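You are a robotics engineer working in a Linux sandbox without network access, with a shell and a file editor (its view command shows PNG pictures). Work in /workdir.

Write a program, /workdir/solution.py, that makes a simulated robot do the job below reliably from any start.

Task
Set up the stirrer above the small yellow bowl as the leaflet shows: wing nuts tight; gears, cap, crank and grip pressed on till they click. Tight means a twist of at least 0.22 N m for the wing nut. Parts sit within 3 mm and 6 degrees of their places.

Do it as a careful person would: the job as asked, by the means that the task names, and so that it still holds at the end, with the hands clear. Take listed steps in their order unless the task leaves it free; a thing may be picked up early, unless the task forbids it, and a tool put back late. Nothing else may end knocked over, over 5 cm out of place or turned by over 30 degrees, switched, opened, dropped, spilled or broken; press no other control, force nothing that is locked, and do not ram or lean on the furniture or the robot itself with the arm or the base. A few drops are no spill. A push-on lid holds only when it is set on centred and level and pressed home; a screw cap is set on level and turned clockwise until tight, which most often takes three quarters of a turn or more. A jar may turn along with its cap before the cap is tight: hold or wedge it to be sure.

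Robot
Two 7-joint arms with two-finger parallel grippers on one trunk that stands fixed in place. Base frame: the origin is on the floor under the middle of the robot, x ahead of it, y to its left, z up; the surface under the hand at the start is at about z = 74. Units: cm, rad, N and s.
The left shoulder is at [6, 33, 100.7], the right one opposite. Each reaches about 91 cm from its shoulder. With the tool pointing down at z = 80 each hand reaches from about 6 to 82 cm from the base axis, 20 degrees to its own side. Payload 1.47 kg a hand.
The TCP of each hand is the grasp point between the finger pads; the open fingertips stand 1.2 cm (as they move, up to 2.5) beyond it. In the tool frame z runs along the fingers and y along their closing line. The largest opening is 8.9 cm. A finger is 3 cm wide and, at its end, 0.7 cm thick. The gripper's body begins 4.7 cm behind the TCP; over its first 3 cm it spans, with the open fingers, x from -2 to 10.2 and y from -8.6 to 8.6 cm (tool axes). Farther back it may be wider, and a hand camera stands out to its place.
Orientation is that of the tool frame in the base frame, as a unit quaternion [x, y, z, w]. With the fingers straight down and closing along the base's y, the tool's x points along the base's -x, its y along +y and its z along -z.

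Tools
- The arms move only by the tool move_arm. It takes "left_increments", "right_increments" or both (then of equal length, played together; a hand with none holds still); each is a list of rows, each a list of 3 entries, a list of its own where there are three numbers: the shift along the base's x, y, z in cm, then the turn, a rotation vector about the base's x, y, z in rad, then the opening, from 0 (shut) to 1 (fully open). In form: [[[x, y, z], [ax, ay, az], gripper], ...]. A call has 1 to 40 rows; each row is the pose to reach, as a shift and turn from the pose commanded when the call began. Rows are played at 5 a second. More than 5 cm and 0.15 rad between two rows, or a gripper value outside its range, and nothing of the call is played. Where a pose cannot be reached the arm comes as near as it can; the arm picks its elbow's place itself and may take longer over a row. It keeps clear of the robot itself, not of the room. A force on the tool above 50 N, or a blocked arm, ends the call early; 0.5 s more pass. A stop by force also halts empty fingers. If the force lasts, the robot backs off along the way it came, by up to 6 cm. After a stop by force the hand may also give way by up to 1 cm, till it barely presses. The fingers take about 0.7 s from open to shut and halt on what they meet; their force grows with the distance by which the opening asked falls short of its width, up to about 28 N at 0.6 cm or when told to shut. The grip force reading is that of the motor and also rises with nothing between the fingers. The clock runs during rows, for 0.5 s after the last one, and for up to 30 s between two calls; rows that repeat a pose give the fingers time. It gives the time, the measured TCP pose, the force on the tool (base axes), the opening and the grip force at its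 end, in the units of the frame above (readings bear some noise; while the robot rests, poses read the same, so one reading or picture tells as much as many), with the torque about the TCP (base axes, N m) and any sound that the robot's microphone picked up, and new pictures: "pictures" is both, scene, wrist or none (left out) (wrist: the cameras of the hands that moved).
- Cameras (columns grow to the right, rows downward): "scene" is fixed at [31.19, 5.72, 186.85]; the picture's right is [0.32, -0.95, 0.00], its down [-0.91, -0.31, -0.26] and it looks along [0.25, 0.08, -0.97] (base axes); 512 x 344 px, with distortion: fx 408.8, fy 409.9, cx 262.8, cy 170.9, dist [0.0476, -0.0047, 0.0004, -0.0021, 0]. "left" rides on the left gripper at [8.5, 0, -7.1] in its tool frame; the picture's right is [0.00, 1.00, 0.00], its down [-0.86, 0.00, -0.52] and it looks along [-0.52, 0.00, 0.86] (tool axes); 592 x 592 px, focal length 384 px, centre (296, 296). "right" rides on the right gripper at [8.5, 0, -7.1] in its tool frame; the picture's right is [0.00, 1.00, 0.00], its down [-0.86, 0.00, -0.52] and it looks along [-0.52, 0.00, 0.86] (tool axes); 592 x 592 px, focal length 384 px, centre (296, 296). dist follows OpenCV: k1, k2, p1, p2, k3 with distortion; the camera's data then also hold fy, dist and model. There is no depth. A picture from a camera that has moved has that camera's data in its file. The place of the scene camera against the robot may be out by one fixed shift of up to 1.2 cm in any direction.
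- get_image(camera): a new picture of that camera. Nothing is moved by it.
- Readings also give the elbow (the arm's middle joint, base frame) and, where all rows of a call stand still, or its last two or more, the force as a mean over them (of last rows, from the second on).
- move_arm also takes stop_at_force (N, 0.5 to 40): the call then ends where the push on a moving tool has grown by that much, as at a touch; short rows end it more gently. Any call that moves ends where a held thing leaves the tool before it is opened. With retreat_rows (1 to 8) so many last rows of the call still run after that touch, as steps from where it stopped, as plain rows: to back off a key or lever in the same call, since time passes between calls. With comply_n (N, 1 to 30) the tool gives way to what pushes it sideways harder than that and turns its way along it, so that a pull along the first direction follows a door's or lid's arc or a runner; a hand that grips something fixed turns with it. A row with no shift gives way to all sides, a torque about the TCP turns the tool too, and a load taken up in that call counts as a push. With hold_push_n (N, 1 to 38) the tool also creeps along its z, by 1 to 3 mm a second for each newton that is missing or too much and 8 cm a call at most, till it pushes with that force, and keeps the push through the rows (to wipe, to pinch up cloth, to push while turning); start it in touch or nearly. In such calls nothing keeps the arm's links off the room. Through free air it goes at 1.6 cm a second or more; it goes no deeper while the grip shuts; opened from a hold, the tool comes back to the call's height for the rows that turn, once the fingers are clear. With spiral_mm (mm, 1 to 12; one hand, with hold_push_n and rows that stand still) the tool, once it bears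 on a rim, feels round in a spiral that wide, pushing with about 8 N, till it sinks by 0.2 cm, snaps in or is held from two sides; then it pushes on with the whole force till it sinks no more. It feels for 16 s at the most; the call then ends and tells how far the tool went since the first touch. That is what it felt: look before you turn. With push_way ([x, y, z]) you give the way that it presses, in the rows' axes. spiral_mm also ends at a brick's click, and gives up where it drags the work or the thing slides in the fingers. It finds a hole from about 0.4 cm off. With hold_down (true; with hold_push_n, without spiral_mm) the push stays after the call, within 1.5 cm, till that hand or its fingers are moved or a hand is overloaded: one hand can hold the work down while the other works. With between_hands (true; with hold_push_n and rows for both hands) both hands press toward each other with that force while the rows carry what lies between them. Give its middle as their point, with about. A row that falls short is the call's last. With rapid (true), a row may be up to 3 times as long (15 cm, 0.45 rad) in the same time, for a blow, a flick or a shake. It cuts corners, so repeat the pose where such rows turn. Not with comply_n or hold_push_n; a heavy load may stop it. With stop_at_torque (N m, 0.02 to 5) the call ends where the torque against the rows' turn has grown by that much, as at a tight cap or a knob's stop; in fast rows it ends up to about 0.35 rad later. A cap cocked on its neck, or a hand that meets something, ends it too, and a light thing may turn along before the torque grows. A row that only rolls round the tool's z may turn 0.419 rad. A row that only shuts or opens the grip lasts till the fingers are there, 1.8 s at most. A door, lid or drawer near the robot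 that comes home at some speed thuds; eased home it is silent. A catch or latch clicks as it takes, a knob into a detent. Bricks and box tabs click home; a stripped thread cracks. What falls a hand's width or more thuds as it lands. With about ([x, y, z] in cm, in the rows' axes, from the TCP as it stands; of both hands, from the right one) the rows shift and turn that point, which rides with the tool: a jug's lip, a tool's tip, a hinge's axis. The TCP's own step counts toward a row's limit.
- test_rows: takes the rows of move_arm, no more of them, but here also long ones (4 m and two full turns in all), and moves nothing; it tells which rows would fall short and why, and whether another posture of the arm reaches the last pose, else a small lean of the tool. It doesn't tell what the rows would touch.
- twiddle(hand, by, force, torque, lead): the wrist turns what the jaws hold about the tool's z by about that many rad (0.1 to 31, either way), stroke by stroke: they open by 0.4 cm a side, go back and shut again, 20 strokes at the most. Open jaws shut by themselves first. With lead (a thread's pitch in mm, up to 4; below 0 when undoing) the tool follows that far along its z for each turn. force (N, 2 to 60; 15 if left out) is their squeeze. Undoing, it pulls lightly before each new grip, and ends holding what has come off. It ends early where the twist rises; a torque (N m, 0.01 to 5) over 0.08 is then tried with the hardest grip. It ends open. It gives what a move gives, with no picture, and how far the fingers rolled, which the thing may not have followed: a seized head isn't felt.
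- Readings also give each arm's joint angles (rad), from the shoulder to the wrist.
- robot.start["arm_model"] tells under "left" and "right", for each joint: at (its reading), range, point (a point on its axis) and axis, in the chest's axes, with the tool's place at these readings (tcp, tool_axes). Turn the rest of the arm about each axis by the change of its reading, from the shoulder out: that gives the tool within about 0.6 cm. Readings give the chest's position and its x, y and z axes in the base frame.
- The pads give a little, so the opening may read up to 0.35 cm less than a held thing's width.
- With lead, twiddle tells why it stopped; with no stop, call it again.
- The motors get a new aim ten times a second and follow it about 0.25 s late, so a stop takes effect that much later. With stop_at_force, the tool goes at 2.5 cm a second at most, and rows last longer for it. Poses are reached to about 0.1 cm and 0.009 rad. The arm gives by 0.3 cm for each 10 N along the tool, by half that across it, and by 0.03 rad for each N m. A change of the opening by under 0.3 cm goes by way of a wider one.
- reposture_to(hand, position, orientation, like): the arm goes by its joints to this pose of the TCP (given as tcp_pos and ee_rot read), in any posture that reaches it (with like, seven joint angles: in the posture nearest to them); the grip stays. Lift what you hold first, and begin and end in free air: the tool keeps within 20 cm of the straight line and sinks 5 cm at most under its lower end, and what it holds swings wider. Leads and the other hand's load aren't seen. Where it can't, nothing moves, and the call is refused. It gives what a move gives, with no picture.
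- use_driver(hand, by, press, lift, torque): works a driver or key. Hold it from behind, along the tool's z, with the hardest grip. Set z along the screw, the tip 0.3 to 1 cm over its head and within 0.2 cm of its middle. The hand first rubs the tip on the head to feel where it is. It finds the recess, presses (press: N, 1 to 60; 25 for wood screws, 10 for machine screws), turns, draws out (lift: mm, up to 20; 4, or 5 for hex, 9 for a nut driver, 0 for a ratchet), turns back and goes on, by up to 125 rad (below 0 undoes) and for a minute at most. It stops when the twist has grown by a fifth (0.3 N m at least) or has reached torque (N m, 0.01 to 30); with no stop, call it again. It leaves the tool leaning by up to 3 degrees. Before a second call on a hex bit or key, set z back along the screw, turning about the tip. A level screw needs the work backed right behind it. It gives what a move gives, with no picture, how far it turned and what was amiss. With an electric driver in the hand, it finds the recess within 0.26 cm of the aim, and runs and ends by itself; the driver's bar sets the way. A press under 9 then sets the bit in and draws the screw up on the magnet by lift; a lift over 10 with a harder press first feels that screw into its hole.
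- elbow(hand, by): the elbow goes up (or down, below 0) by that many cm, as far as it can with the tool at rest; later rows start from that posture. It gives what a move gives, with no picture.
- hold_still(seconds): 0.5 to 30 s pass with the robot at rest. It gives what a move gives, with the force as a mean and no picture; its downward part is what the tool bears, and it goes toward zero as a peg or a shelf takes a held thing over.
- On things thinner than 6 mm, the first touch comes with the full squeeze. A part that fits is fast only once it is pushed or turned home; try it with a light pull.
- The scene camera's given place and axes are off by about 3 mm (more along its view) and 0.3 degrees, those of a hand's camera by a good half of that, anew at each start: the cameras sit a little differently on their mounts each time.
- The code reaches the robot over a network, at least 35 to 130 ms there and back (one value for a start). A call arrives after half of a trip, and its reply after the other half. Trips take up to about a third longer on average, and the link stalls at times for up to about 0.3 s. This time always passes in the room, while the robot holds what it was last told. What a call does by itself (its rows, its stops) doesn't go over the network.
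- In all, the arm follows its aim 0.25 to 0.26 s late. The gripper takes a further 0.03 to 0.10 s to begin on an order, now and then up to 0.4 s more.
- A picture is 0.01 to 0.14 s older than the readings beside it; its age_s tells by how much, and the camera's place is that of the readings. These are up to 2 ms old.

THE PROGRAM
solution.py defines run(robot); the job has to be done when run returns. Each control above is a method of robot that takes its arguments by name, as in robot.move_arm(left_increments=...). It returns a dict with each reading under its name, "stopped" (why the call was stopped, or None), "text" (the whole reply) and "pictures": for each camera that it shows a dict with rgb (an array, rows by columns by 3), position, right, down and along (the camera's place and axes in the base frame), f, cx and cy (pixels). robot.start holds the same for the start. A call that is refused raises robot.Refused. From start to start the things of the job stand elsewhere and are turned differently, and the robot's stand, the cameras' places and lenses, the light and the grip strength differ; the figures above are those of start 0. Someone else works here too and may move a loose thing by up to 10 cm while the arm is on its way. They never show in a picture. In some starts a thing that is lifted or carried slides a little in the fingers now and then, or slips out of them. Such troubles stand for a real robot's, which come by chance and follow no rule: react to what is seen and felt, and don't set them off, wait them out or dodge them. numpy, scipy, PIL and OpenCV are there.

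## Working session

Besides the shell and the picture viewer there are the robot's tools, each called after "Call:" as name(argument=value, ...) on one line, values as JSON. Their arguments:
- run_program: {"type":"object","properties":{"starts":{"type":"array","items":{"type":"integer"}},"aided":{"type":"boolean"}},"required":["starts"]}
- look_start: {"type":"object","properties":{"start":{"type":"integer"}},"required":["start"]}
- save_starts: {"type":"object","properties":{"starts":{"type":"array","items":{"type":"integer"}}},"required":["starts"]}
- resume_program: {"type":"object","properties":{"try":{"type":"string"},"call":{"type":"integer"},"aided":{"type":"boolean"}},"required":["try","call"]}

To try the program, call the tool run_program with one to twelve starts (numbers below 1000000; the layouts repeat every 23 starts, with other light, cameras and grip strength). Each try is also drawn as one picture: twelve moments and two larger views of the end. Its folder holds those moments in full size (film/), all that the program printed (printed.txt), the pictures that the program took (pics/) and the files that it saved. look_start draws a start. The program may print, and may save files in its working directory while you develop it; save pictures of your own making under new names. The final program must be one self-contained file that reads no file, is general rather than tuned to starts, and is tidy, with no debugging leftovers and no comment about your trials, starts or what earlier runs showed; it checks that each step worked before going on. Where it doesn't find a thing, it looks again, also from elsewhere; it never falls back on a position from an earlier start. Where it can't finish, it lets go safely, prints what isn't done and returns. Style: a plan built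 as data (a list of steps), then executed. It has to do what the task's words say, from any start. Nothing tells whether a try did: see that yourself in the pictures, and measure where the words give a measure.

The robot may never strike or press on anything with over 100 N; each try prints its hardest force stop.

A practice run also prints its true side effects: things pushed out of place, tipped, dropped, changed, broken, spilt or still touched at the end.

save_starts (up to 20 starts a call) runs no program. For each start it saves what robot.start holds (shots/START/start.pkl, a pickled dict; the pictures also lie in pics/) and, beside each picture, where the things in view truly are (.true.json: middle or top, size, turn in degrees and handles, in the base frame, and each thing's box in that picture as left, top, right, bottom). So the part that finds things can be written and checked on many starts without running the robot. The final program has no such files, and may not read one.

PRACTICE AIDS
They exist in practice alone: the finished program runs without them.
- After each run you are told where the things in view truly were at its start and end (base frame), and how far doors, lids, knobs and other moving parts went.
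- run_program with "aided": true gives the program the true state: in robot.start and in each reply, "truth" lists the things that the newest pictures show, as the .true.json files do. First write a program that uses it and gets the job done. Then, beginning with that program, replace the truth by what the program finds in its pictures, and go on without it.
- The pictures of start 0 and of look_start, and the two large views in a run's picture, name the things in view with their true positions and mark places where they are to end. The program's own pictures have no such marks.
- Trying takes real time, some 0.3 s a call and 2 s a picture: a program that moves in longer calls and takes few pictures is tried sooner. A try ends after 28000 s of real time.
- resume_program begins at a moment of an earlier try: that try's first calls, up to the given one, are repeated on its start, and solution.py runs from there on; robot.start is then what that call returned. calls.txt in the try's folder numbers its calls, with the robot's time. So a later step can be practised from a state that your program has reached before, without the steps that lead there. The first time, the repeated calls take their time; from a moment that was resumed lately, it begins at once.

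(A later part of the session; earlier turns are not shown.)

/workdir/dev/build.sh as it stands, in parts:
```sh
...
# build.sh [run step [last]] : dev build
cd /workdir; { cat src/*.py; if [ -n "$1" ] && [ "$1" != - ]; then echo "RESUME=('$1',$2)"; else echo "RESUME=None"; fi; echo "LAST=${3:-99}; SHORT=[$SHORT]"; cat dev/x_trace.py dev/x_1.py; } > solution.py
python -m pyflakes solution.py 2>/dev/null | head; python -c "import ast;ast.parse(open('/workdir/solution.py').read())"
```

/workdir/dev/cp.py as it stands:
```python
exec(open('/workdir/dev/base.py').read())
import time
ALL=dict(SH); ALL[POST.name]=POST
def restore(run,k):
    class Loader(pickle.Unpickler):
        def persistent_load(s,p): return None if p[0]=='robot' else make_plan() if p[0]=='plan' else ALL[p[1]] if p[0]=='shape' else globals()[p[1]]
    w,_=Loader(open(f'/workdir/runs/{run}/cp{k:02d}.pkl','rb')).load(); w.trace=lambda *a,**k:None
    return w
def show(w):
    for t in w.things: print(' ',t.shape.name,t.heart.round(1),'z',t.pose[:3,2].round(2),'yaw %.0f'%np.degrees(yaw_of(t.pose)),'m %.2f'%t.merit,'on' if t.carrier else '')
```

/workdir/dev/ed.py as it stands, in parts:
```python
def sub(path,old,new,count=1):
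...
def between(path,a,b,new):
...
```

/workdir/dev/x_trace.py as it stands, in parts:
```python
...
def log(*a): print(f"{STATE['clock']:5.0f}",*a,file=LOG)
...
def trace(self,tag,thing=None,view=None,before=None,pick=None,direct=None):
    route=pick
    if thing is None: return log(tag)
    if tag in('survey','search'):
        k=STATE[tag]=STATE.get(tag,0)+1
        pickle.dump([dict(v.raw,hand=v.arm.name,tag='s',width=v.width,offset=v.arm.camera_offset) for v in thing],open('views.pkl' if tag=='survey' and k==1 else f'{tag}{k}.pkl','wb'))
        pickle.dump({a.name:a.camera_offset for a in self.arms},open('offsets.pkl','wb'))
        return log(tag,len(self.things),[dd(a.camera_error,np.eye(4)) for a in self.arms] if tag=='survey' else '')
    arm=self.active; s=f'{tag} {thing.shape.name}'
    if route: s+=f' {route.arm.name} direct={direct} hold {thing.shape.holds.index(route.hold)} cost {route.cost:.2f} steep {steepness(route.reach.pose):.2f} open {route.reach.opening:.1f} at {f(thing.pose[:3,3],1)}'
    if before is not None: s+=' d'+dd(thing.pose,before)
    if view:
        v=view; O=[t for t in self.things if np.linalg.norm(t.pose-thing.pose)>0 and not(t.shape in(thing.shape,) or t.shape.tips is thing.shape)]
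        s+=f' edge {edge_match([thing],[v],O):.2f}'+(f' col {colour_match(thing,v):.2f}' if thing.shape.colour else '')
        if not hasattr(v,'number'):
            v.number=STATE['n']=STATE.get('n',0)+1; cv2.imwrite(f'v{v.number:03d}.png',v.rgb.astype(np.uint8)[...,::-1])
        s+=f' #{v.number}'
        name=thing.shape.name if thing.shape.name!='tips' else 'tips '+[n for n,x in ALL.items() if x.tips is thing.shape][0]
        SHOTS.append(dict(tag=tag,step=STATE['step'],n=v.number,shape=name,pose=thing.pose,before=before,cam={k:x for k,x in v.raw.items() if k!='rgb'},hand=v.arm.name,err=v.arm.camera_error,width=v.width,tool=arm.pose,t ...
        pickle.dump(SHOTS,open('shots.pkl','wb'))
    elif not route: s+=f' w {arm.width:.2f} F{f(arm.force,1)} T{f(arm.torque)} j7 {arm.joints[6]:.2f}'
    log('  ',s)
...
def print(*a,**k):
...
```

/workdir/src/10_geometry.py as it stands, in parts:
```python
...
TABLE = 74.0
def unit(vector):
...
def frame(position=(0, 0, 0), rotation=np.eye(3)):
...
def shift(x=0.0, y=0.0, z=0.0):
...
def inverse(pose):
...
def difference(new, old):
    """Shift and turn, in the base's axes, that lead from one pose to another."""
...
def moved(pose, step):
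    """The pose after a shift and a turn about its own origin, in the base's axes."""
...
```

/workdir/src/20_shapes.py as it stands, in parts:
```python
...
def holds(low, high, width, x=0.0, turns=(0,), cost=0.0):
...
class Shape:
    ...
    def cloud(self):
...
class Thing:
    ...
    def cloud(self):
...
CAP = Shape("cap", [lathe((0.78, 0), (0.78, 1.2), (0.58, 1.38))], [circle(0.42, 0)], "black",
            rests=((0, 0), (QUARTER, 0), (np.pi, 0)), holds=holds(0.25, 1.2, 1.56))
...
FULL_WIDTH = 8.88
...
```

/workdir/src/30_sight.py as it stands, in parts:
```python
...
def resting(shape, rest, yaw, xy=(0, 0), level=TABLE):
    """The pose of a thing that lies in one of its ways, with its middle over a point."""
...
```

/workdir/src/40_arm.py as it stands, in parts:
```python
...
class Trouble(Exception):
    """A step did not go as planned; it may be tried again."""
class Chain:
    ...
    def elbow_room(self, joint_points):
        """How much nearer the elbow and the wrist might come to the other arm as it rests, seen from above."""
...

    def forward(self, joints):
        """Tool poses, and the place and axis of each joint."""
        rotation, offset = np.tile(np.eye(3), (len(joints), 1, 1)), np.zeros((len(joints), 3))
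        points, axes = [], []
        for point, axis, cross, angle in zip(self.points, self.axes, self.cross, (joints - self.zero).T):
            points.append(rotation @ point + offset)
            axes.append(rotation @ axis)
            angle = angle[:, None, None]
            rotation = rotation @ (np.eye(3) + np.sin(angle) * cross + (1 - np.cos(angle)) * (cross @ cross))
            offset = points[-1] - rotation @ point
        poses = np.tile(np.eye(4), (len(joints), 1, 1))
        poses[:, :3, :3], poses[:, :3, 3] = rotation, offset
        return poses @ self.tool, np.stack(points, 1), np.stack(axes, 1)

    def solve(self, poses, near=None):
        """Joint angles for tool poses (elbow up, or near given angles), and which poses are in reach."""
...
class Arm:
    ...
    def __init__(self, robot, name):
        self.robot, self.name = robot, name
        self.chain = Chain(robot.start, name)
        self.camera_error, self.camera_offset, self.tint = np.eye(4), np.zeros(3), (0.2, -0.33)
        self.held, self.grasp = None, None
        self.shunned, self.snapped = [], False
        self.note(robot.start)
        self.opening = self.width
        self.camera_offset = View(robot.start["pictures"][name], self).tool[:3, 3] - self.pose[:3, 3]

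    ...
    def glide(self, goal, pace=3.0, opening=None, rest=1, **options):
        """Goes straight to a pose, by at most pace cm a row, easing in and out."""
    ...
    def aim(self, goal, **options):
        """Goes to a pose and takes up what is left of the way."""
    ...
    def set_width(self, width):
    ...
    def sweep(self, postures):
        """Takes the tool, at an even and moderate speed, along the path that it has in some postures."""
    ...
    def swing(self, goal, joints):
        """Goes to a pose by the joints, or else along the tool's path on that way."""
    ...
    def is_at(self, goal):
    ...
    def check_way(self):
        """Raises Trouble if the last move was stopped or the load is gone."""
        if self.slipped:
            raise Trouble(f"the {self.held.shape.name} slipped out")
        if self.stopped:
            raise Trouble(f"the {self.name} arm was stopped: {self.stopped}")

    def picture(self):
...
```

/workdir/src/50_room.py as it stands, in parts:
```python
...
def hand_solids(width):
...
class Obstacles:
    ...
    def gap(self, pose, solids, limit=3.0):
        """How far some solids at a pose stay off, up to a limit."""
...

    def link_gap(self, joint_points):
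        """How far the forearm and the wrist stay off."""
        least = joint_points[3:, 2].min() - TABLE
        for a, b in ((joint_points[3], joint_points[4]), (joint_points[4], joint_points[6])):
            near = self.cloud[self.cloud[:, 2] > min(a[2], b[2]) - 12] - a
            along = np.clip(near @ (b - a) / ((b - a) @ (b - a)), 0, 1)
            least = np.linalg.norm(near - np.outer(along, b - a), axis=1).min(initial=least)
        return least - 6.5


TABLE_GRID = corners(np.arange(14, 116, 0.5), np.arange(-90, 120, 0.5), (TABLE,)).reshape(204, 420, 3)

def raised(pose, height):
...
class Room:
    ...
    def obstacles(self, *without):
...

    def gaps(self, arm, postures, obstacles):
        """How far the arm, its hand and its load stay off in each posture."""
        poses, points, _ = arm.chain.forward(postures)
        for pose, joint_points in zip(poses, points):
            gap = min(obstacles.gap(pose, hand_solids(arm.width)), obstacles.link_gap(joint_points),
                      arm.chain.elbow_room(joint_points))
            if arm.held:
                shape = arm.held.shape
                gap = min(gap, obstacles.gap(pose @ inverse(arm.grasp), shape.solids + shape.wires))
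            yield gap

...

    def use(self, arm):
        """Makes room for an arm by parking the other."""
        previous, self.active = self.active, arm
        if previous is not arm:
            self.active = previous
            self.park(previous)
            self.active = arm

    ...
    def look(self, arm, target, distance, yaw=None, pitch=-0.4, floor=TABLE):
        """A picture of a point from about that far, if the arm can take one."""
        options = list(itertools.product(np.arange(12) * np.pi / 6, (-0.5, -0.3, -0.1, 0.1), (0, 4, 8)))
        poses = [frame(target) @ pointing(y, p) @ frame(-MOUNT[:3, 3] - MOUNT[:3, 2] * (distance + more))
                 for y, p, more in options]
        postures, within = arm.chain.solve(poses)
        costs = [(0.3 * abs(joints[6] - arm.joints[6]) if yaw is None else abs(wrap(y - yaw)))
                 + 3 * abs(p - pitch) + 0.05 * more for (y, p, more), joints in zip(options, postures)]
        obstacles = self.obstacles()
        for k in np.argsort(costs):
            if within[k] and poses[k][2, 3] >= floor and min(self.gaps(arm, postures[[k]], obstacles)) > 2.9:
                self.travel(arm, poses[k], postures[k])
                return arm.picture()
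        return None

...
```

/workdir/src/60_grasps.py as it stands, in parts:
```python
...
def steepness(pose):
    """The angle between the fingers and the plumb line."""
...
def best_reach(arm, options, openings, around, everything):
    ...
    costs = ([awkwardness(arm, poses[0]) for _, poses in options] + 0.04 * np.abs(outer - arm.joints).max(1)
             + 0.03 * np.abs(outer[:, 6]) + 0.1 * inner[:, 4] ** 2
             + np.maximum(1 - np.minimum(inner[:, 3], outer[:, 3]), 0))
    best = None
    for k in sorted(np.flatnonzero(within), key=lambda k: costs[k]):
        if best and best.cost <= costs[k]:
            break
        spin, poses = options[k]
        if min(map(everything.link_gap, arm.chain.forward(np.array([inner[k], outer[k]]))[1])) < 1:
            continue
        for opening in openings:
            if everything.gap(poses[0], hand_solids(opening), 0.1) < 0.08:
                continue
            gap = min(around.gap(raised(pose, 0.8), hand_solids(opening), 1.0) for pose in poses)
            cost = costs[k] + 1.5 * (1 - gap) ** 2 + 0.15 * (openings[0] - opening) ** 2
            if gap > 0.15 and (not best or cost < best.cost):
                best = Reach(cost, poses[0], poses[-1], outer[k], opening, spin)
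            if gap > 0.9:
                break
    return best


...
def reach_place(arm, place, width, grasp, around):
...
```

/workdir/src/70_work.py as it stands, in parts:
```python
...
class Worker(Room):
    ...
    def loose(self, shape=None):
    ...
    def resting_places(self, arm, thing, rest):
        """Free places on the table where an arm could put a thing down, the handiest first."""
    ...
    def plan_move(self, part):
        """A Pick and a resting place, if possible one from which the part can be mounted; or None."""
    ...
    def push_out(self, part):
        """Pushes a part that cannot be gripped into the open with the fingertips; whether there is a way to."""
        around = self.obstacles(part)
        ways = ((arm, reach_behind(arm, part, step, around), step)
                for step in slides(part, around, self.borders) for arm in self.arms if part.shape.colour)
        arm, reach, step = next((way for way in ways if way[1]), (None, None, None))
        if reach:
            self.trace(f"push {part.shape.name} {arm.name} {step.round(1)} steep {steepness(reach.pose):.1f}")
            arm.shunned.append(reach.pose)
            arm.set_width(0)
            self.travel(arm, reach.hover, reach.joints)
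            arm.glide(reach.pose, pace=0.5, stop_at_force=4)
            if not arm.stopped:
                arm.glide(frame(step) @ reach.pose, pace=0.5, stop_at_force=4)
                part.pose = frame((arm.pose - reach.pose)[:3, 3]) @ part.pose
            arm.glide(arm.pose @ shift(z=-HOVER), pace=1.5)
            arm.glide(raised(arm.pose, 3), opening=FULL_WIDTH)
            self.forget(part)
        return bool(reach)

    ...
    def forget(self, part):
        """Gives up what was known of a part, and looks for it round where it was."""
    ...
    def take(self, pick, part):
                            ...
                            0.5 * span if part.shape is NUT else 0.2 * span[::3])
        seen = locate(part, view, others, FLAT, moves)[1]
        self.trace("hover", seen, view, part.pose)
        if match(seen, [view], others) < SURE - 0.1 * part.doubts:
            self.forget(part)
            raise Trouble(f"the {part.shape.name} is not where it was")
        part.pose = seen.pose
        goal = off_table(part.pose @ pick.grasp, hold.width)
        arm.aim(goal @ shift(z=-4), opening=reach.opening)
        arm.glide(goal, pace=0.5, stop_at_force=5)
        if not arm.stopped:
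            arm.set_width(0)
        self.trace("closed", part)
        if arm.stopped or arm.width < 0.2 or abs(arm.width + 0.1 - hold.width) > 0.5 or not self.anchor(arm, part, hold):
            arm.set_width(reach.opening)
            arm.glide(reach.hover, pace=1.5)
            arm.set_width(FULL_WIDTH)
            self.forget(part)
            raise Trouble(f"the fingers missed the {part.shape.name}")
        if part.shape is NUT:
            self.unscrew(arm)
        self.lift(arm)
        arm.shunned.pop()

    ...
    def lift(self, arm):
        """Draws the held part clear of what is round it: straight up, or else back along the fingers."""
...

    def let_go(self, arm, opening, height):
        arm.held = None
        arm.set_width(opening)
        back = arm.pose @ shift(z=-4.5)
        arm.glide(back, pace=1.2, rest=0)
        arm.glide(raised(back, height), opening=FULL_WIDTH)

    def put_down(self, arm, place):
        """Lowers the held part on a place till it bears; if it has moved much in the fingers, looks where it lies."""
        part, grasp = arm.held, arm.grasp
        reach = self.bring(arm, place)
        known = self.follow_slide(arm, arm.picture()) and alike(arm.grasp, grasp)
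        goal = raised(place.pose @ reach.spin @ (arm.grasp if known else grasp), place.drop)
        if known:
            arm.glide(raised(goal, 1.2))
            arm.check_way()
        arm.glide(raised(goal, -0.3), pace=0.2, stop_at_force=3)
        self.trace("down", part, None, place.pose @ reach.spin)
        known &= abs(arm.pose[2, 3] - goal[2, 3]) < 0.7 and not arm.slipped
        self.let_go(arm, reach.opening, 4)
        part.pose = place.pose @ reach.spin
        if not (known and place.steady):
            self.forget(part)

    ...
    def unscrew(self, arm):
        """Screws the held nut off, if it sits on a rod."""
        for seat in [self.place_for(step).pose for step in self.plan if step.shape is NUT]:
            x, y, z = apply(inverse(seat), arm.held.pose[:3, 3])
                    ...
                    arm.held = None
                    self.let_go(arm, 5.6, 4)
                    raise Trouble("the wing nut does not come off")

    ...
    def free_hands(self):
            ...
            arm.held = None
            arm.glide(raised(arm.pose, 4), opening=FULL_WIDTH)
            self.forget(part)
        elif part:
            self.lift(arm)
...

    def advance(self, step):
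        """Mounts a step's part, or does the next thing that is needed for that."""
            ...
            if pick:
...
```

View /workdir/runs/028_start125/film.png

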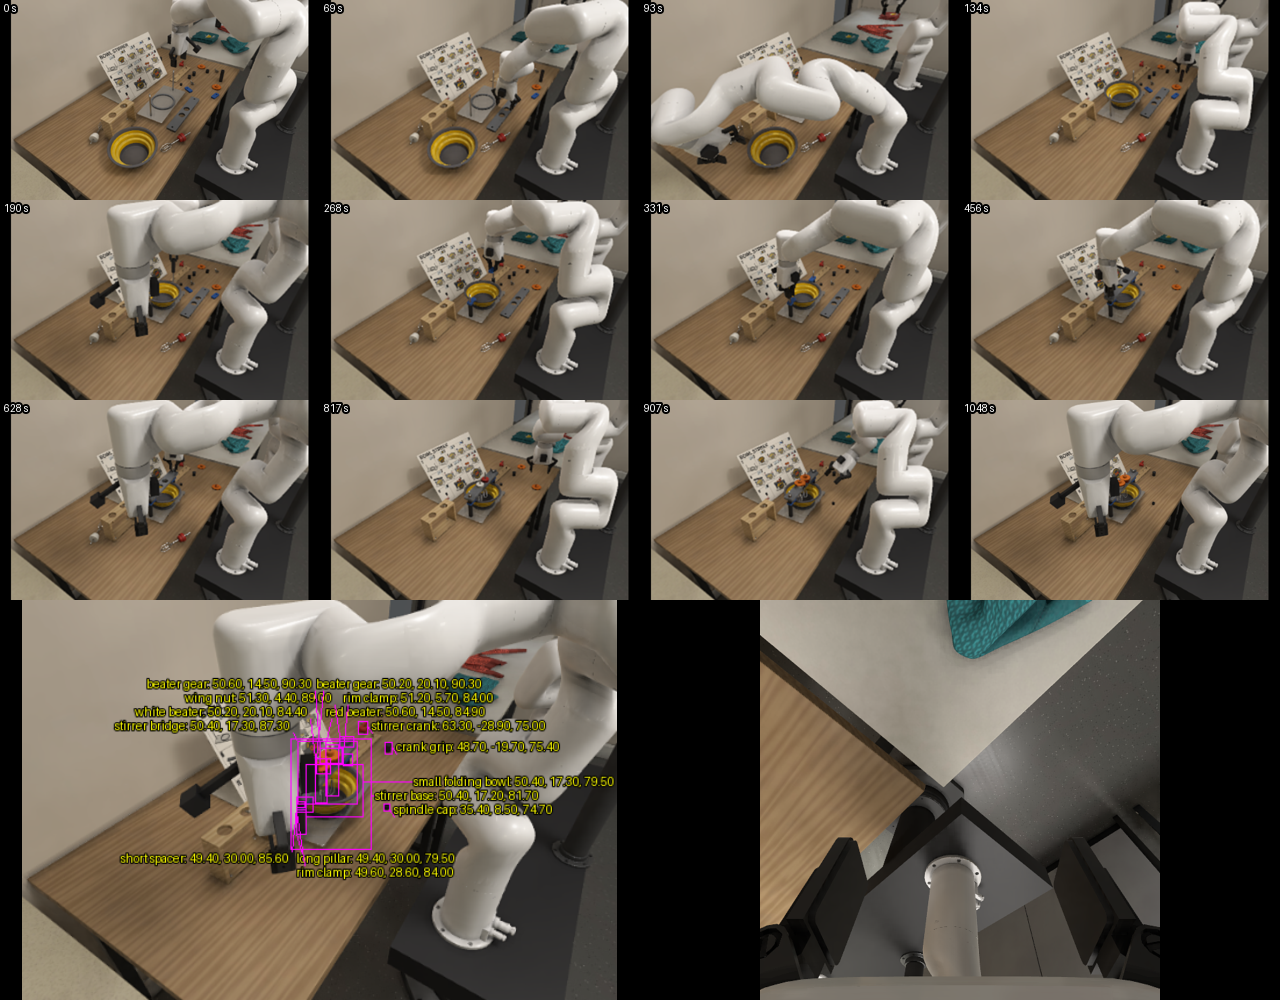

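```bash
cd /workdir; export OMP_NUM_THREADS=1 OPENBLAS_NUM_THREADS=1; cat dev/base.py | head -40; cat > /tmp/t1.py <<'E'
exec(open('/workdir/dev/cp.py').read())
w=restore('028_start125',14)
cap=w.loose(CAP)[0]
cap.pose=resting(CAP,(np.pi,0),0,(35.4,8.5))
print(cap.pose[:3,3])
w.active=w.right
mv=w.plan_move(cap); p=mv[0]; arm=p.arm; r=p.reach
print(arm.name,p.cost,steepness(r.pose),r.opening,r.hover.round(2),r.joints.round(2))
obs=w.obstacles()
for h in (0,2,4,6,8,10,12,16,20):
    pose=raised(r.hover,h); j,ok=arm.chain.solve(pose,near=r.joints)
    P,pts,ax=arm.chain.forward(j); pts,ax=pts[0],ax[0]
    out=[]
    for nm,a,b in (('bulge-',pts[5],pts[5]-10.5*ax[5]),('bulge+',pts[5],pts[5]+10.5*ax[5])):
        line=np.linspace(a,b,8); d=cKDTree(obs.cloud).query(line)[0].min()
        out.append(f'{nm} {d:.1f} z {line[:,2].min()-TABLE:.1f}')
    print(h,ok,'hand %.1f'%obs.gap(pose,hand_solids(8.88)),'link %.1f'%obs.link_gap(pts),out,pts[3:].round(0).tolist(),ax[5].round(2))
E
python /tmp/t1.py
```

```text
import sys,pickle,glob,types
sys.path.insert(0,'/workdir/dev')
for f in sorted(glob.glob('/workdir/src/*.py')): exec(compile(open(f).read(),f,'exec'))
from camtools import montage
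np.set_printoptions(precision=3,suppress=True,linewidth=160)
class FA(types.SimpleNamespace): __hash__=object.__hash__; __eq__=object.__eq__
def fake_arm(name="left"): return FA(name=name,width=8.88,camera_error=np.eye(4),tint=(0.2,-0.33),camera_offset=np.zeros(3))
def draw(view,things,scale=3,crop=None,others=()):
    im=cv2.resize(view.rgb.astype(np.uint8),None,fx=scale,fy=scale,interpolation=cv2.INTER_CUBIC)
    allp=[]
    for t in things:
        p,n=outline(t,view,others); uv=(view.project(p)+.5)*scale-.5; allp.append(uv)
        for u,v in uv: cv2.circle(im,(int(round(u)),int(round(v))),0 if scale<3 else 1,(0,255,0),-1)
    if crop:
        a=np.vstack(allp); c=((a.min(0)+a.max(0))/2).astype(int) if len(a) else np.array([296*scale]*2)
        im=cv2.copyMakeBorder(im,crop,crop,crop,crop,0)[c[1]+crop//2:c[1]+crop+crop//2,c[0]+crop//2:c[0]+crop+crop//2]
    return im[::-1,::-1]
def numfit(make,p0,sig,views,arm,cal=True,reaches=(6,6,4,4,3,3,2,2,2,1.5,1.5)):
    """make(p)->things; numeric fit of params and camera."""
    p=np.array(p0,float); sig=np.array(sig,float); n=len(p)
    for reach in reaches:
        T=make(p); Ts=[make(p+1e-2*np.eye(n)[i]) for i in range(n)]
        H=np.diag(np.r_[1/sig**2,[1/.17**2]*3,[1/.003**2]*3]) ; g=np.zeros(n+6)
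        ce=difference(arm.camera_error,np.eye(4)); g[:n]=-(p-p0)/sig**2; g[n:]=-np.diag(H)[n:]*ce
        if not cal: H[n:,n:]+=np.eye(6)*1e14
        tot=[]
        for v in views:
            for k,t in enumerate(T):
                O=T+getattr(v,'others',[]); P,N=outline(t,v,O)
                if len(P)<6: continue
                off,w,_,Jc=edge_equations(P,N,v,reach)
                V=apply(t.pose,np.vstack([s.src for s in t.shape.solids]+t.shape.rims)); uv=v.project(V)
                own=np.concatenate([[i]*len(s) for i,s in enumerate([s.src for s in t.shape.solids]+t.shape.rims)])
                d,idx=cKDTree(V).query(P,k=2); wt=d[:,::-1]/(d.sum(1,keepdims=True)+1e-9)
                J=np.zeros((len(P),n))
                for i in range(n):
                    t2=Ts[i][k]; dv=(v.project(apply(t2.pose,np.vstack([s.src for s in t2.shape.solids]+t2.shape.rims)))-uv)/1e-2
                    J[:,i]=((dv[idx]*wt[...,None]).sum(1)*N).sum(1)
                J=np.c_[J,Jc]; H+=J.T@(J*w[:,None]); g+=J.T@(w*off); tot.append(np.c_[off,w])
        d=np.linalg.solve(H,g); p+=d[:n]; arm.camera_error=moved(arm.camera_error,d[n:])
[35.4   8.5  75.38]
right 1.5472650916922164 1.0915926535897933 3.56 [[-0.23  0.87 -0.44 39.84]
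 [ 0.4   0.5   0.77  0.81]
 [ 0.89  0.   -0.46 80.84]
 [ 0.    0.    0.    1.  ]] [ 0.29  0.51  0.09  2.11  1.16  1.2  -2.58]
0 [ True] hand 1.8 link 11.7 ['bulge- 18.6 z 18.9', 'bulge+ 19.9 z 23.9'] [[24.0, -27.0, 124.0], [46.0, -18.0, 98.0], [46.0, -18.0, 98.0], [51.0, -18.0, 92.0]] [0.61 0.64 0.47]
2 [ True] hand 1.0 link 12.8 ['bulge- 20.0 z 20.5', 'bulge+ 21.4 z 25.8'] [[23.0, -28.0, 125.0], [46.0, -18.0, 100.0], [46.0, -18.0, 100.0], [51.0, -18.0, 94.0]] [0.58 0.64 0.5 ]
4 [ True] hand 1.2 link 12.8 ['bulge- 21.4 z 22.1', 'bulge+ 23.1 z 27.6'] [[22.0, -28.0, 125.0], [45.0, -18.0, 102.0], [45.0, -18.0, 102.0], [51.0, -18.0, 96.0]] [0.56 0.64 0.53]
6 [ True] hand 1.8 link 12.7 ['bulge- 22.8 z 23.6', 'bulge+ 24.9 z 29.5'] [[21.0, -28.0, 126.0], [45.0, -18.0, 103.0], [45.0, -18.0, 103.0], [51.0, -18.0, 98.0]] [0.53 0.64 0.55]
8 [ True] hand 2.4 link 12.8 ['bulge- 24.2 z 25.2', 'bulge+ 26.7 z 31.3'] [[19.0, -29.0, 127.0], [45.0, -18.0, 105.0], [45.0, -18.0, 105.0], [51.0, -18.0, 100.0]] [0.5  0.64 0.58]
10 [ True] hand 2.9 link 12.8 ['bulge- 25.6 z 26.8', 'bulge+ 28.5 z 33.1'] [[18.0, -29.0, 127.0], [45.0, -19.0, 107.0], [45.0, -19.0, 107.0], [51.0, -18.0, 102.0]] [0.47 0.64 0.61]
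12 [ True] hand 3.0 link 12.9 ['bulge- 27.0 z 28.3', 'bulge+ 30.2 z 34.9'] [[17.0, -29.0, 128.0], [45.0, -19.0, 109.0], [45.0, -19.0, 109.0], [51.0, -18.0, 104.0]] [0.44 0.64 0.63]
16 [ True] hand 3.0 link 13.2 ['bulge- 28.4 z 31.4', 'bulge+ 33.2 z 38.5'] [[15.0, -30.0, 129.0], [45.0, -19.0, 113.0], [45.0, -19.0, 113.0], [51.0, -18.0, 108.0]] [0.38 0.63 0.68]
20 [ True] hand 3.0 link 13.7 ['bulge- 28.8 z 34.5', 'bulge+ 34.7 z 42.1'] [[14.0, -30.0, 129.0], [44.0, -19.0, 116.0], [44.0, -19.0, 116.0], [51.0, -18.0, 112.0]] [0.31 0.62 0.72]
```

```bash
cd /workdir; cat dev/ed.py; cat > /tmp/e1.py <<'E'
from ed import *
sub('40_arm','''    def forward(self, joints):''','''    def skeletons(self, postures):
        """For each posture a line through the housings from the elbow to the wrist."""
        _, points, axes = self.forward(postures)
        elbow, wrist = points[:, 3], points[:, 5]
        return np.stack([elbow + 7 * axes[:, 3], elbow, wrist + 0.4 * (elbow - wrist), wrist - 7 * axes[:, 5],
                         wrist, points[:, 6]], 1)

    def forward(self, joints):''')
sub('40_arm','''        self.shunned, self.snapped = [], False
''','''        self.shunned, self.snapped, self.bumped = [], False, False
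''')
sub('40_arm','''        if self.stopped:
            raise Trouble(f"the {self.name} arm was stopped''','''        if self.stopped:
            self.bumped = True
            raise Trouble(f"the {self.name} arm was stopped''')
between('50_room','''    def link_gap(self, joint_points):''','''TABLE_GRID = ''','''    def link_gap(self, skeleton):
        """How far the forearm and the wrist stay off."""
        least = skeleton[:, 2].min() - TABLE
        for a, b in zip(skeleton, skeleton[1:]):
            near = self.cloud[self.cloud[:, 2] > min(a[2], b[2]) - 12] - a
            along = np.clip(near @ (b - a) / ((b - a) @ (b - a)), 0, 1)
            least = np.linalg.norm(near - np.outer(along, b - a), axis=1).min(initial=least)
        return least - 6.0


class Leg:
    """A stretch of an arm's way, and how far the arm, its hand and its load stay off along it."""

    def __init__(self, arm, postures, obstacles):
        poses, points, _ = arm.chain.forward(postures)
        gaps = [min(obstacles.gap(pose, hand_solids(arm.width)), obstacles.link_gap(skeleton), room)
                for pose, skeleton, room in zip(poses, arm.chain.skeletons(postures), arm.chain.elbow_room(points))]
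        if arm.held:
            solids = arm.held.shape.solids + arm.held.shape.wires
            gaps = np.minimum(gaps, [obstacles.gap(pose @ inverse(arm.grasp), solids) for pose in poses])
        self.postures, self.end = postures, poses[-1]
        self.gap, self.loss = min(gaps), min(gaps[0], 2.5) - min(gaps)


NARROW = 1.8            # the gap below which the hand feels its way
''')
between('50_room','''    def gaps(self, arm, postures, obstacles):''','''    def use(self, arm):''','''    def clearance(self, arm, goal, width, *without):
        """How far the empty hand, at some width, stays off on the straight way to a pose."""
        obstacles, step = self.obstacles(*without), difference(goal, arm.pose)
        return min(obstacles.gap(moved(arm.pose, share * step), hand_solids(width)) for share in np.linspace(0, 1, 5))

    def rise(self, arm, height, *without):
        """Takes the empty hand up and opens it; where there is little room, it feels its way up as it is."""
        goal = raised(arm.pose, height)
        if self.clearance(arm, goal, FULL_WIDTH, *without) > 0.8:
            arm.glide(goal, opening=FULL_WIDTH)
        elif height:
            arm.glide(goal, stop_at_force=6)

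    def climb(self, arm, pose, joints, level, obstacles):
        """The Leg from a pose straight up to a level, slanted toward the shoulder or backward if need be."""
        height, legs = level - pose[2, 3], []
        inward, backward = unit((arm.chain.points[0] - pose[:3, 3]) * (1, 1, 0)), -pose[:3, 2] * (1, 1, 0)
        for slant in [*np.outer((0, 0.4, 0.8, 1.2), inward), 0.7 * backward, 2 * backward] * (height >= 1):
            poses = [frame(rise * (Z + slant)) @ pose for rise in np.linspace(0, height, int(height / 1.5) + 2)]
            postures, within = arm.chain.solve(poses, near=joints)
            if within[-1]:
                legs.append(Leg(arm, postures, obstacles))
                if legs[-1].loss < 0.5:
                    break
        return min(legs, key=lambda leg: leg.loss) if legs else Leg(arm, joints[None], obstacles)

    def way_to(self, arm, goal, joints):
        """The Legs up from here, across, and up from a goal, at the lowest level that leaves room."""
        obstacles, ways = self.obstacles(), []
        for level in min(arm.pose[2, 3], goal[2, 3]) + np.arange(0, 40, 4):
            up = self.climb(arm, arm.pose, arm.joints, level, obstacles)
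            down = self.climb(arm, goal, joints, level, obstacles)
            first, last = up.postures[-1], down.postures[-1]
            across = Leg(arm, np.linspace(first, last, int(np.abs(last - first) @ ((20,) * 6 + (6,))) + 2), obstacles)
            ways.append((max(up.loss - 0.5, down.loss - 0.5, 2.8 - across.gap), up, across, down))
            if ways[-1][0] <= 0:
                break
        return min(ways, key=lambda way: way[0])[1:]

    def travel(self, arm, goal, joints, slim=3.0):
        """Takes the hand to a pose, over whatever stands in the way; if empty, it closes to a slim width where need be."""
        self.use(arm)
        up, across, down = self.way_to(arm, goal, joints)
        self.trace(f"way {up.gap:.1f} {across.gap:.1f} {down.gap:.1f}" * (min(up.gap, across.gap, down.gap) < NARROW))
        if arm.held and min(up.gap, across.gap, down.gap) > NARROW and not arm.bumped:
            arm.sweep(np.vstack([up.postures, across.postures, down.postures[::-1]]))
            if arm.is_at(goal):
                return
            up, across, down = self.way_to(arm, goal, joints)
        elif not arm.held and down.gap < NARROW and arm.width > slim + 0.5 and self.clearance(arm, arm.pose, slim) > 0.5:
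            arm.set_width(slim)
            up, across, down = self.way_to(arm, goal, joints)
        if up.gap < -0.2 and up.loss > 0.7 or across.gap < 1 or down.gap < 0:
            raise Trouble("there is no clear way")
        self.traverse(arm, up, up.end)
        arm.swing(down.end if len(down.postures) > 1 else goal, down.postures[-1])
        self.traverse(arm, down, goal)
        if not arm.is_at(goal):
            raise Trouble(f"the {arm.name} arm falls short")
        if not arm.held and arm.width < FULL_WIDTH - 0.5:
            self.rise(arm, 0)

    @staticmethod
    def traverse(arm, leg, goal):
        """Goes straight along a Leg to a pose at one of its ends; feels its way if it is narrow, or after a bump."""
        if len(leg.postures) > 1:
            arm.glide(goal, **({"stop_at_force": 7} if leg.gap < NARROW or arm.bumped else {}))
            arm.check_way()

''')
sub('50_room','''min(self.gaps(arm, postures[[k]], obstacles)) > 2.9:''','''Leg(arm, postures[[k]], obstacles).gap > 2.9:''')
sub('60_grasps','''        if min(map(everything.link_gap, arm.chain.forward(np.array([inner[k], outer[k]]))[1])) < 1:
            continue
''','''        if min(map(everything.link_gap, arm.chain.skeletons(np.array([inner[k], outer[k]])))) < 1:
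            continue
        path = poses + [raised(poses[-1], height) for height in (2.5, 5, 8) if steepness(poses[-1]) > 0.3]
''')
sub('60_grasps','''hand_solids(opening), 1.0) for pose in poses)''','''hand_solids(opening), 1.0) for pose in path)''')
sub('70_work','''            arm.set_width(0)
            self.travel(arm, reach.hover, reach.joints)
''','''            self.travel(arm, reach.hover, reach.joints, 0)
            arm.set_width(0)
''')
sub('70_work','''            arm.glide(raised(arm.pose, 3), opening=FULL_WIDTH)
            self.forget(part)''','''            self.rise(arm, 3)
            self.forget(part)''')
sub('70_work','''        self.travel(arm, reach.hover, reach.joints)
        if arm.width < 6:
            arm.set_width(FULL_WIDTH)
''','''        self.travel(arm, reach.hover, reach.joints, reach.opening)
''')
sub('70_work','''        arm.aim(goal @ shift(z=-4), opening=reach.opening)
        arm.glide(goal, pace=0.5, stop_at_force=5)
''','''        if self.clearance(arm, goal @ shift(z=-4), arm.width, part) > NARROW:
            arm.aim(goal @ shift(z=-4), opening=reach.opening)
        else:
            arm.set_width(reach.opening)
            arm.aim(goal @ shift(z=-4), stop_at_force=5)
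        if not arm.stopped:
            arm.glide(goal, pace=0.5, stop_at_force=5)
''')
sub('70_work','''            arm.glide(reach.hover, pace=1.5)
            arm.set_width(FULL_WIDTH)
''','''            arm.glide(reach.hover, pace=1.5)
''')
between('70_work','''    def let_go(self, arm, opening, height):''','''    def put_down(''','''    def let_go(self, arm, opening, height):
        part, arm.held = arm.held, None
        arm.set_width(opening)
        back = arm.pose @ shift(z=-4.5)
        arm.glide(back, pace=1.2, rest=0, **({} if self.clearance(arm, back, opening, part) > 0 else {"stop_at_force": 7}))
        self.rise(arm, height, part)

''')
sub('70_work','''                    arm.held = None
                    self.let_go(arm, 5.6, 4)''','''                    self.let_go(arm, 5.6, 4)''')
between('70_work','''            arm.glide(raised(arm.pose, 4), opening=FULL_WIDTH)
            self.forget(part)
        elif part:''','''    def advance(self, step):''','''            self.rise(arm, 4, part)
            self.forget(part)
        elif part:
            self.lift(arm)
            self.put_down(arm, self.place_to_leave(arm))

    def place_to_leave(self, arm):
        """A free place on the table where the hand can easily let go of what it holds."""
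        part, around, found = arm.held, self.obstacles(), []
        for drop, rest in itertools.product((0, 0.6, 1.5), part.shape.rests):
            for stop in itertools.islice(self.resting_places(arm, part, rest), 16):
                stop.drop = drop
                reach = reach_place(arm, stop, arm.width, arm.grasp, around)
                if reach and reach.cost < 1.5:
                    return stop
                found += [(reach.cost + drop, stop)] if reach else []
        if not found:
            raise Trouble(f"there is no place for the {part.shape.name}")
        return min(found, key=lambda option: option[0])[1]

''')
E
PYTHONPATH=dev python /tmp/e1.py; grep -n "self.gaps\|link_gap" src/*.py dev/*.py | cut -c1-160
```

```text
def sub(path,old,new,count=1):
    path='/workdir/'+(path if '/' in path else f'src/{path}.py'); s=open(path).read(); assert old in s,(path,old); open(path,'w').write(s.replace(old,new,count))
def between(path,a,b,new):
    path='/workdir/'+(path if '/' in path else f'src/{path}.py'); s=open(path).read(); i=s.index(a); j=s.index(b,i) if b else len(s); open(path,'w').write(s[:i]+new+s[j:])
src/50_room.py:24:    def link_gap(self, skeleton):
src/50_room.py:39:        gaps = [min(obstacles.gap(pose, hand_solids(arm.width)), obstacles.link_gap(skeleton), room)
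src/60_grasps.py:94:        if min(map(everything.link_gap, arm.chain.skeletons(np.array([inner[k], outer[k]])))) < 1:
```

```bash
cd /workdir; export OMP_NUM_THREADS=1 OPENBLAS_NUM_THREADS=1; cat > /tmp/e2.py <<'E'
from ed import *
sub('50_room','''arm.swing(down.end if len(down.postures) > 1 else goal, down.postures[-1])''','''arm.swing(down.end, down.postures[-1])''')
sub('dev/x_trace.py','''    if thing is None: return log(tag)''','''    if thing is None: return tag and log(tag)''')
E
PYTHONPATH=dev python /tmp/e2.py; cat dev/v_multi.py; grep -n "== cp1[56]" runs/028_start122/log.txt; awk '/== cp15/{p=1} p' runs/028_start122/log.txt | grep -vE "~ row|sunk" | sed -E 's/ +/ /g; s/ T\[[^]]*\]//; s/ j7.*//' | cut -c1-150 | tail -60
```

```text
"""v_multi.py scale crop run:n[:k] ... : pictures with fitted outlines, centred on the k-th shot"""
exec(open('/workdir/dev/base.py').read())
sc=float(sys.argv[1]); crop=int(sys.argv[2]); ims=[]; cache={}
for a in sys.argv[3:]:
    run,n,*k=a.split(':'); n=int(n)
    if '_' not in run: run=run.replace('.','_start')
    if run not in cache: cache[run]=shots(run)[0]
    ss=[s for s in cache[run] if s['n']==n]; v=ss[0]['view']; v.arm.camera_error=ss[0]['err']
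    im=cv2.resize(v.rgb.astype(np.uint8),None,fx=sc,fy=sc,interpolation=cv2.INTER_CUBIC)
    for s,c in zip(ss,[(0,255,0),(255,0,255),(0,255,255),(255,0,0)]*3):
        for u,w in (v.project(outline(s['thing'],v,[x['thing'] for x in ss if x['shape']!=s['shape']])[0])+.5)*sc-.5: im[int(round(w)),int(round(u))]=c
    if crop:
        c=(v.project(ss[int(k[0]) if k else 0]['thing'].heart)*sc).astype(int).clip(crop//2,int(592*sc)-crop//2); im=im[c[1]-crop//2:c[1]+crop//2,c[0]-crop//2:c[0]+crop//2].copy()
    cv2.putText(im,f'{run[-7:]} {n} {ss[0]["tag"]} {ss[0]["shape"]}',(4,14),0,.45,(255,255,0)); ims.append(im)
montage(ims,max(1,min(len(ims),1600//ims[0].shape[1])),'/workdir/pics/a.png',1)
402:  924 == cp15 call 483 crank
426:  962 == cp16 call 502 grip
 1162 carrier tips d[0.00 0.03 0.00][0.0 0.0 -0.0] edge 0.07 #92
 1166 above grip d[-0.05 0.09 -0.00][0.1 -0.0 0.1] w 2.42 F[-0.3 0.4 0.1]
 1174 pressed 10 grip d[0.13 -0.31 -0.41][-0.3 -0.6 -0.1] w 2.42 F[-1.0 -2.2 7.7]
 1176 pressed 14 grip d[0.15 -0.47 -0.47][-0.4 -0.7 -0.2] w 2.42 F[-1.8 -4.4 12.6]
 1178 pressed 20 grip d[0.23 -0.74 -0.75][-0.6 -1.1 -0.3] w 2.42 F[-2.5 -6.2 17.5]
 1180 !! the grip does not go on
 1185 T red beater [50.0, 13.4, 85.5] -156.0 16
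 1185 T beater gear [49.1, 12.1, 90.8] 27.0 16
 1185 T stirrer crank [48.0, 9.2, 93.2] -108.0 16
 1185 T crank grip [34.9, -5.9, 80.1] 95.0 5
 1185 held grip d[0.01 0.01 0.05][0.0 0.0 0.0] edge 0.27 col 0.95 #93
 1189 down grip d[-0.03 0.00 -0.02][-0.0 -0.1 0.1] w 2.42 F[1.1 0.0 0.1]
 1192 route 0.1 grip left direct=True hold 0 cost 0.06 steep 0.00 open 4.5 at [35.0 -6.0 74.0]
 1194 hover grip d[-0.16 0.08 -0.00][0.0 -0.0 -0.0] edge 0.65 col 0.89 #94
 1199 closed grip w 2.44 F[0.1 0.1 0.1]
 1199 anchor grip d[0.01 -0.01 -0.00][-0.0 -0.0 -0.0] edge 0.60 col 0.94 #95
 1205 T crank grip [47.5, 8.3, 101.6] 173.0 1
 1205 held grip d[-0.02 -0.02 -0.03][0.0 0.0 -0.0] edge 0.71 col 0.93 #96
 1205 turned crank d[0.01 0.00 -0.00][0.0 0.0 2.7] edge 0.17 col 0.66 #96
 1205 stirrer 0.43 555 [-0.03 -0. -0. 0. ]
 1205 carrier tips d[0.00 -0.00 -0.00][-0.0 -0.0 0.0] edge 0.08 #96
 1209 above grip d[-0.00 0.01 -0.03][0.3 -0.1 0.1] w 2.44 F[0.1 0.1 -0.1]
 1217 pressed 10 grip d[-0.04 -0.22 -0.39][-0.5 -0.4 -0.5] w 2.44 F[-0.3 -1.5 7.6]
 1219 pressed 14 grip d[0.08 -0.45 -0.51][-0.7 -0.7 -0.6] w 2.44 F[-1.2 -3.4 12.3]
 1220 pressed 20 grip d[0.07 -0.68 -0.84][-0.9 -1.0 -0.8] w 2.44 F[-2.5 -6.3 17.2]
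 1228 T red beater [49.9, 13.4, 85.5] -157.0 16
 1228 T beater gear [49.2, 12.1, 90.8] 26.0 16
 1228 T stirrer crank [48.0, 9.2, 93.2] -109.0 16
 1228 T crank grip [47.5, 8.3, 101.8] -64.0 10
 1228 held grip d[-0.19 -0.23 0.28][-6.2 5.1 -0.0] edge 0.43 col 0.84 #97
 1228 turned crank d[-0.08 0.13 -0.00][-0.0 -0.0 2.6] edge 0.19 col 0.56 #97
 1228 stirrer 0.26 699 [ 0.02 0.02 -0. 0. ]
 1228 carrier tips d[0.00 0.01 -0.00][0.0 0.0 -0.0] edge 0.12 #97
 1233 above grip d[-0.06 -0.01 -0.08][-0.0 0.0 0.4] w 2.44 F[-0.1 -0.2 -0.9]
 1240 pressed 10 grip d[0.09 -0.26 -0.28][-0.4 -0.5 -0.3] w 2.44 F[-0.8 -1.6 7.4]
 1242 pressed 14 grip d[0.11 -0.38 -0.33][-0.5 -0.8 -0.3] w 2.44 F[-1.1 -2.9 12.6]
 1244 pressed 20 grip d[0.02 -0.69 -0.78][-0.7 -0.9 -0.5] w 2.44 F[-3.0 -5.6 16.5]
 1247 !! the grip does not go on
 1252 T red beater [49.6, 12.8, 84.9] -153.0 0
 1252 T beater gear [49.6, 12.8, 90.3] 30.0 0
 1252 T stirrer crank [48.9, 10.5, 93.5] -107.0 0
 1252 T crank grip [35.1, -5.9, 80.1] -126.0 17
 1252 held grip d[0.00 0.01 -0.00][-0.0 0.0 -0.0] edge 0.23 col 0.90 #98
 1256 down grip d[0.04 0.04 0.14][0.1 0.1 -0.1] w 2.44 F[0.8 0.3 0.0]
 1259 route 0.1 grip left direct=True hold 0 cost 0.03 steep 0.00 open 4.5 at [35.0 -6.0 74.0]
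 1260 hover grip d[0.88 0.02 -0.00][-0.0 0.0 0.0] edge 0.71 col 0.82 #99
 1267 closed grip w 2.49 F[0.0 0.0 1.2]
 1267 anchor grip d[0.03 -0.01 0.00][-0.0 -0.0 0.0] edge 0.69 col 0.62 #100
 1273 T crank grip [47.8, 8.4, 101.6] -26.0 0
 1273 held grip d[0.02 -0.06 0.00][-0.0 -0.0 -0.0] edge 0.73 col 0.91 #101
 1273 turned crank d[-0.03 -0.08 0.00][-0.0 -0.0 5.5] edge 0.50 col 0.87 #101
 1273 stirrer 0.36 656 [-0.02 -0.01 -0. 0. ]
 1273 carrier tips d[-0.01 -0.06 0.00][-0.0 -0.0 0.0] edge 0.33 #101
 1278 above grip d[0.05 -0.03 -0.05][-0.2 0.1 -0.2] w 2.49 F[-0.1 0.0 -0.3]
 1290 T stirrer crank [49.7, 10.5, 93.5] -88.0 0
 1290 T crank grip [49.8, 7.9, 95.7] -2.0 0
 1290 turned crank d[-0.03 -0.02 0.00][0.0 -0.0 0.4] edge 0.56 col 0.77 #102
 1290 stirrer 0.42 537 [-0. -0. 0. -0.]
 1290 mounted grip d[-0.02 -0.05 -0.02][0.0 -0.0 0.0] edge 0.63 col 0.76 #102
 1290 carrier tips d[0.00 0.00 0.00][0.0 0.0 0.0] edge 0.00 #102
```

```bash
cd /workdir; awk '/== cp15/{p=1} p' runs/028_start122/log.txt | sed -E 's/ +/ /g; s/ j7.*//; s/-0\.0+([] ])/0\1/g; s/([[ -])0\.([0-9])/\1.\2/g' | cut -c1-130 | grep -v "~ row . : force | $" | head -75
```

```text
 924 == cp15 call 483 crank
 924 route .5 crank right direct=True hold 0 cost .38 steep .39 open 4.2 at [49.9 -30.1 74.4]
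 933 hover crank d[0 .03 0][.0 .0 -.2] edge .73 col .96 #69
 938 closed crank w 2.20 F[-.3 .1 0] T[.01 .02 -.03]
 938 anchor crank d[.01 .04 0][.2 .3 1.0] edge .64 col .93 #70
 947 T stirrer crank [49.8, 10.5, 99.9] -88.0 1
 947 held crank d[-.01 -.03 .02][0 .0 -.1] edge .69 col .83 #71
 947 stirrer .36 569 [-.01 .04 -0. 0. ]
 947 carrier tips d[-.01 -.02 .00][.0 .0 0] edge .44 #71
 952 above crank d[-.01 .02 .03][.1 .1 .1] w 2.20 F[-.1 -.2 -.4] T[.00 .03 .01]
 954 sunk crank d[.01 .01 -.01][-.2 -.2 .1] w 2.20 F[.2 -.8 .4] T[.00 .00 .00]
 956 sunk crank d[-.04 .05 .04][.1 .1 .1] w 2.20 F[-.4 -.3 .3] T[.02 -.03 .00]
 958 ~ row 5 : force | heard: snap
 958 sunk crank d[.05 .01 .67][.1 -.1 0] w 2.20 F[.0 -.6 1.0] T[-.03 -.05 -.01]
 962 T red beater [49.8, 13.4, 85.4] -151.0 13
 962 T white beater [49.3, 18.5, 84.4] 8.0 0
 962 T beater gear [49.3, 12.2, 90.7] 32.0 13
 962 T beater gear [49.3, 18.5, 90.3] 59.0 0
 962 T spindle cap [49.3, 18.5, 92.1] 163.0 0
 962 T stirrer crank [48.6, 9.3, 93.3] -103.0 13
 962 stirrer .35 545 [-.01 .01 0. 0. ]
 962 mounted crank d[-.06 -.01 .05][-.6 -.4 1.7] edge .14 col .40 #72
 962 carrier tips d[.00 .00 .00][.0 .0 .0] edge .00 #72
 962 carrier tips d[.02 -.08 .00][0 0 .0] edge .12 #72
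 962 == cp16 call 502 grip
 962 route .1 grip left direct=True hold 0 cost .06 steep .00 open 4.5 at [49.6 -6.4 74.0]
 972 hover grip d[.03 .07 0][.0 .0 .0] edge .72 col .77 #73
 977 closed grip w 2.47 F[-.1 -.2 .1] T[-.01 .00 .01]
 977 anchor grip d[.01 .02 .00][0 0 0] edge .63 col .82 #74
 981 T crank grip [49.8, 7.8, 101.7] -113.0 0
 981 held grip d[-.02 .00 .00][0 .0 .0] edge .60 col .61 #75
 981 turned crank d[-.29 .01 .01][0 -.1 -13.5] edge .23 col .33 #75
 981 stirrer .37 741 [ .05 -.12 0. -0. ]
 981 carrier tips d[-.01 .02 .00][0 .0 0] edge .07 #75
 987 above grip d[.04 .06 .01][.4 -.2 .0] w 2.47 F[1.2 .3 .3] T[.01 .04 .00]
 989 sunk grip d[-.03 .04 -.01][.2 .3 .0] w 2.47 F[.2 -.5 -.8] T[-.01 .01 .02]
 991 sunk grip d[.02 -.02 .05][-.1 -.1 -.1] w 2.47 F[-.2 -.6 .1] T[.00 .00 .02]
 993 sunk grip d[.09 -.07 .23][-.2 -.2 .1] w 2.47 F[.9 .0 1.3] T[.03 -.02 .01]
 995 pressed 10 grip d[.15 -.35 -.59][-.7 -.6 -.1] w 2.47 F[.7 -2.4 6.7] T[-.08 .09 .06]
 997 pressed 14 grip d[.07 -.37 -1.97][-.8 -.3 -.1] w 2.45 F[.1 -3.0 6.6] T[-.16 .14 .04]
 1002 T red beater [50.0, 13.5, 85.6] -155.0 18
 1002 T beater gear [49.1, 12.0, 90.8] 28.0 18
 1002 T stirrer crank [47.9, 9.1, 93.2] -106.0 18
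 1002 T crank grip [49.9, 7.7, 101.7] -143.0 2
 1002 held grip d[-.02 .05 -.05][.0 .0 0] edge .72 col .91 #76
 1002 turned crank d[.00 -.04 0][.0 0 .9] edge .12 col .21 #76
 1002 stirrer .43 550 [ .01 .01 -0. 0. ]
 1002 carrier tips d[.01 .02 .00][0 0 .0] edge .11 #76
 1007 above grip d[-.10 -.02 .07][.0 -.1 -.2] w 2.45 F[.4 .3 -.1] T[.00 -.03 -.02]
 1009 sunk grip d[.03 .06 .00][.0 -.1 -.2] w 2.45 F[.6 .5 .2] T[.03 -.01 -.03]
 1010 sunk grip d[-.05 .04 -.04][.3 .3 .4] w 2.45 F[.5 .3 .7] T[-.01 -.01 .00]
 1012 sunk grip d[.01 .00 .01][.0 .0 .0] w 2.45 F[.7 .4 .0] T[.01 -.03 .00]
 1015 !! the grip does not go on
 1019 T crank grip [34.9, -6.1, 80.0] -146.0 2
 1019 held grip d[-.04 .04 0][.0 .0 0] edge .77 col .83 #77
 1023 down grip d[.07 .02 -.01][.1 0 .4] w 2.45 F[.2 .6 .6] T[-.01 -.03 -.03]
 1026 route .1 grip left direct=True hold 0 cost .01 steep .00 open 4.5 at [35.0 -6.0 74.0]
 1028 hover grip d[.09 -.08 0][.0 .0 .0] edge .69 col .84 #78
 1033 closed grip w 2.44 F[.0 -.1 -.2] T[.02 .01 .01]
 1033 anchor grip d[-.02 .03 .00][0 0 0] edge .61 col .83 #79
 1038 T crank grip [50.0, 7.9, 101.6] -82.0 1
 1038 held grip d[.02 -.03 .01][0 0 .0] edge .67 col .56 #80
 1038 turned crank d[.10 .01 0][0 0 -25.9] edge .10 col .52 #80
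 1038 stirrer .38 734 [-.02 -.02 0. -0. ]
 1038 carrier tips d[.00 -.02 0][.0 0 .0] edge .24 #80
 1043 above grip d[-.03 .02 -.05][.3 -.2 -.3] w 2.44 F[.0 .8 .1] T[.02 -.02 -.01]
 1044 sunk grip d[.04 -.01 .01][-.4 -.1 -.3] w 2.44 F[.7 .3 .3] T[-.03 -.05 .01]
 1046 sunk grip d[.05 -.05 0][0 .2 .2] w 2.44 F[-.4 -.7 .4] T[.00 -.01 -.04]
 1048 sunk grip d[-.01 -.02 0][.0 .0 .0] w 2.44 F[-.4 -.5 -.5] T[.02 -.01 .00]
 1053 T crank grip [49.8, 7.7, 101.7] -53.0 1
 1053 held grip d[.01 .01 .02][0 0 .0] edge .76 col .85 #81
 1053 turned crank d[-.07 .07 .00][0 -.1 -23.3] edge .12 col .53 #81
 1053 stirrer .31 724 [ .02 -0. 0. 0. ]
 1053 carrier tips d[.01 -.01 0][0 0 .0] edge .07 #81
 1058 above grip d[.01 .02 -.04][.0 .1 -.1] w 2.44 F[-.9 -.2 .1] T[.00 .01 .02]
```

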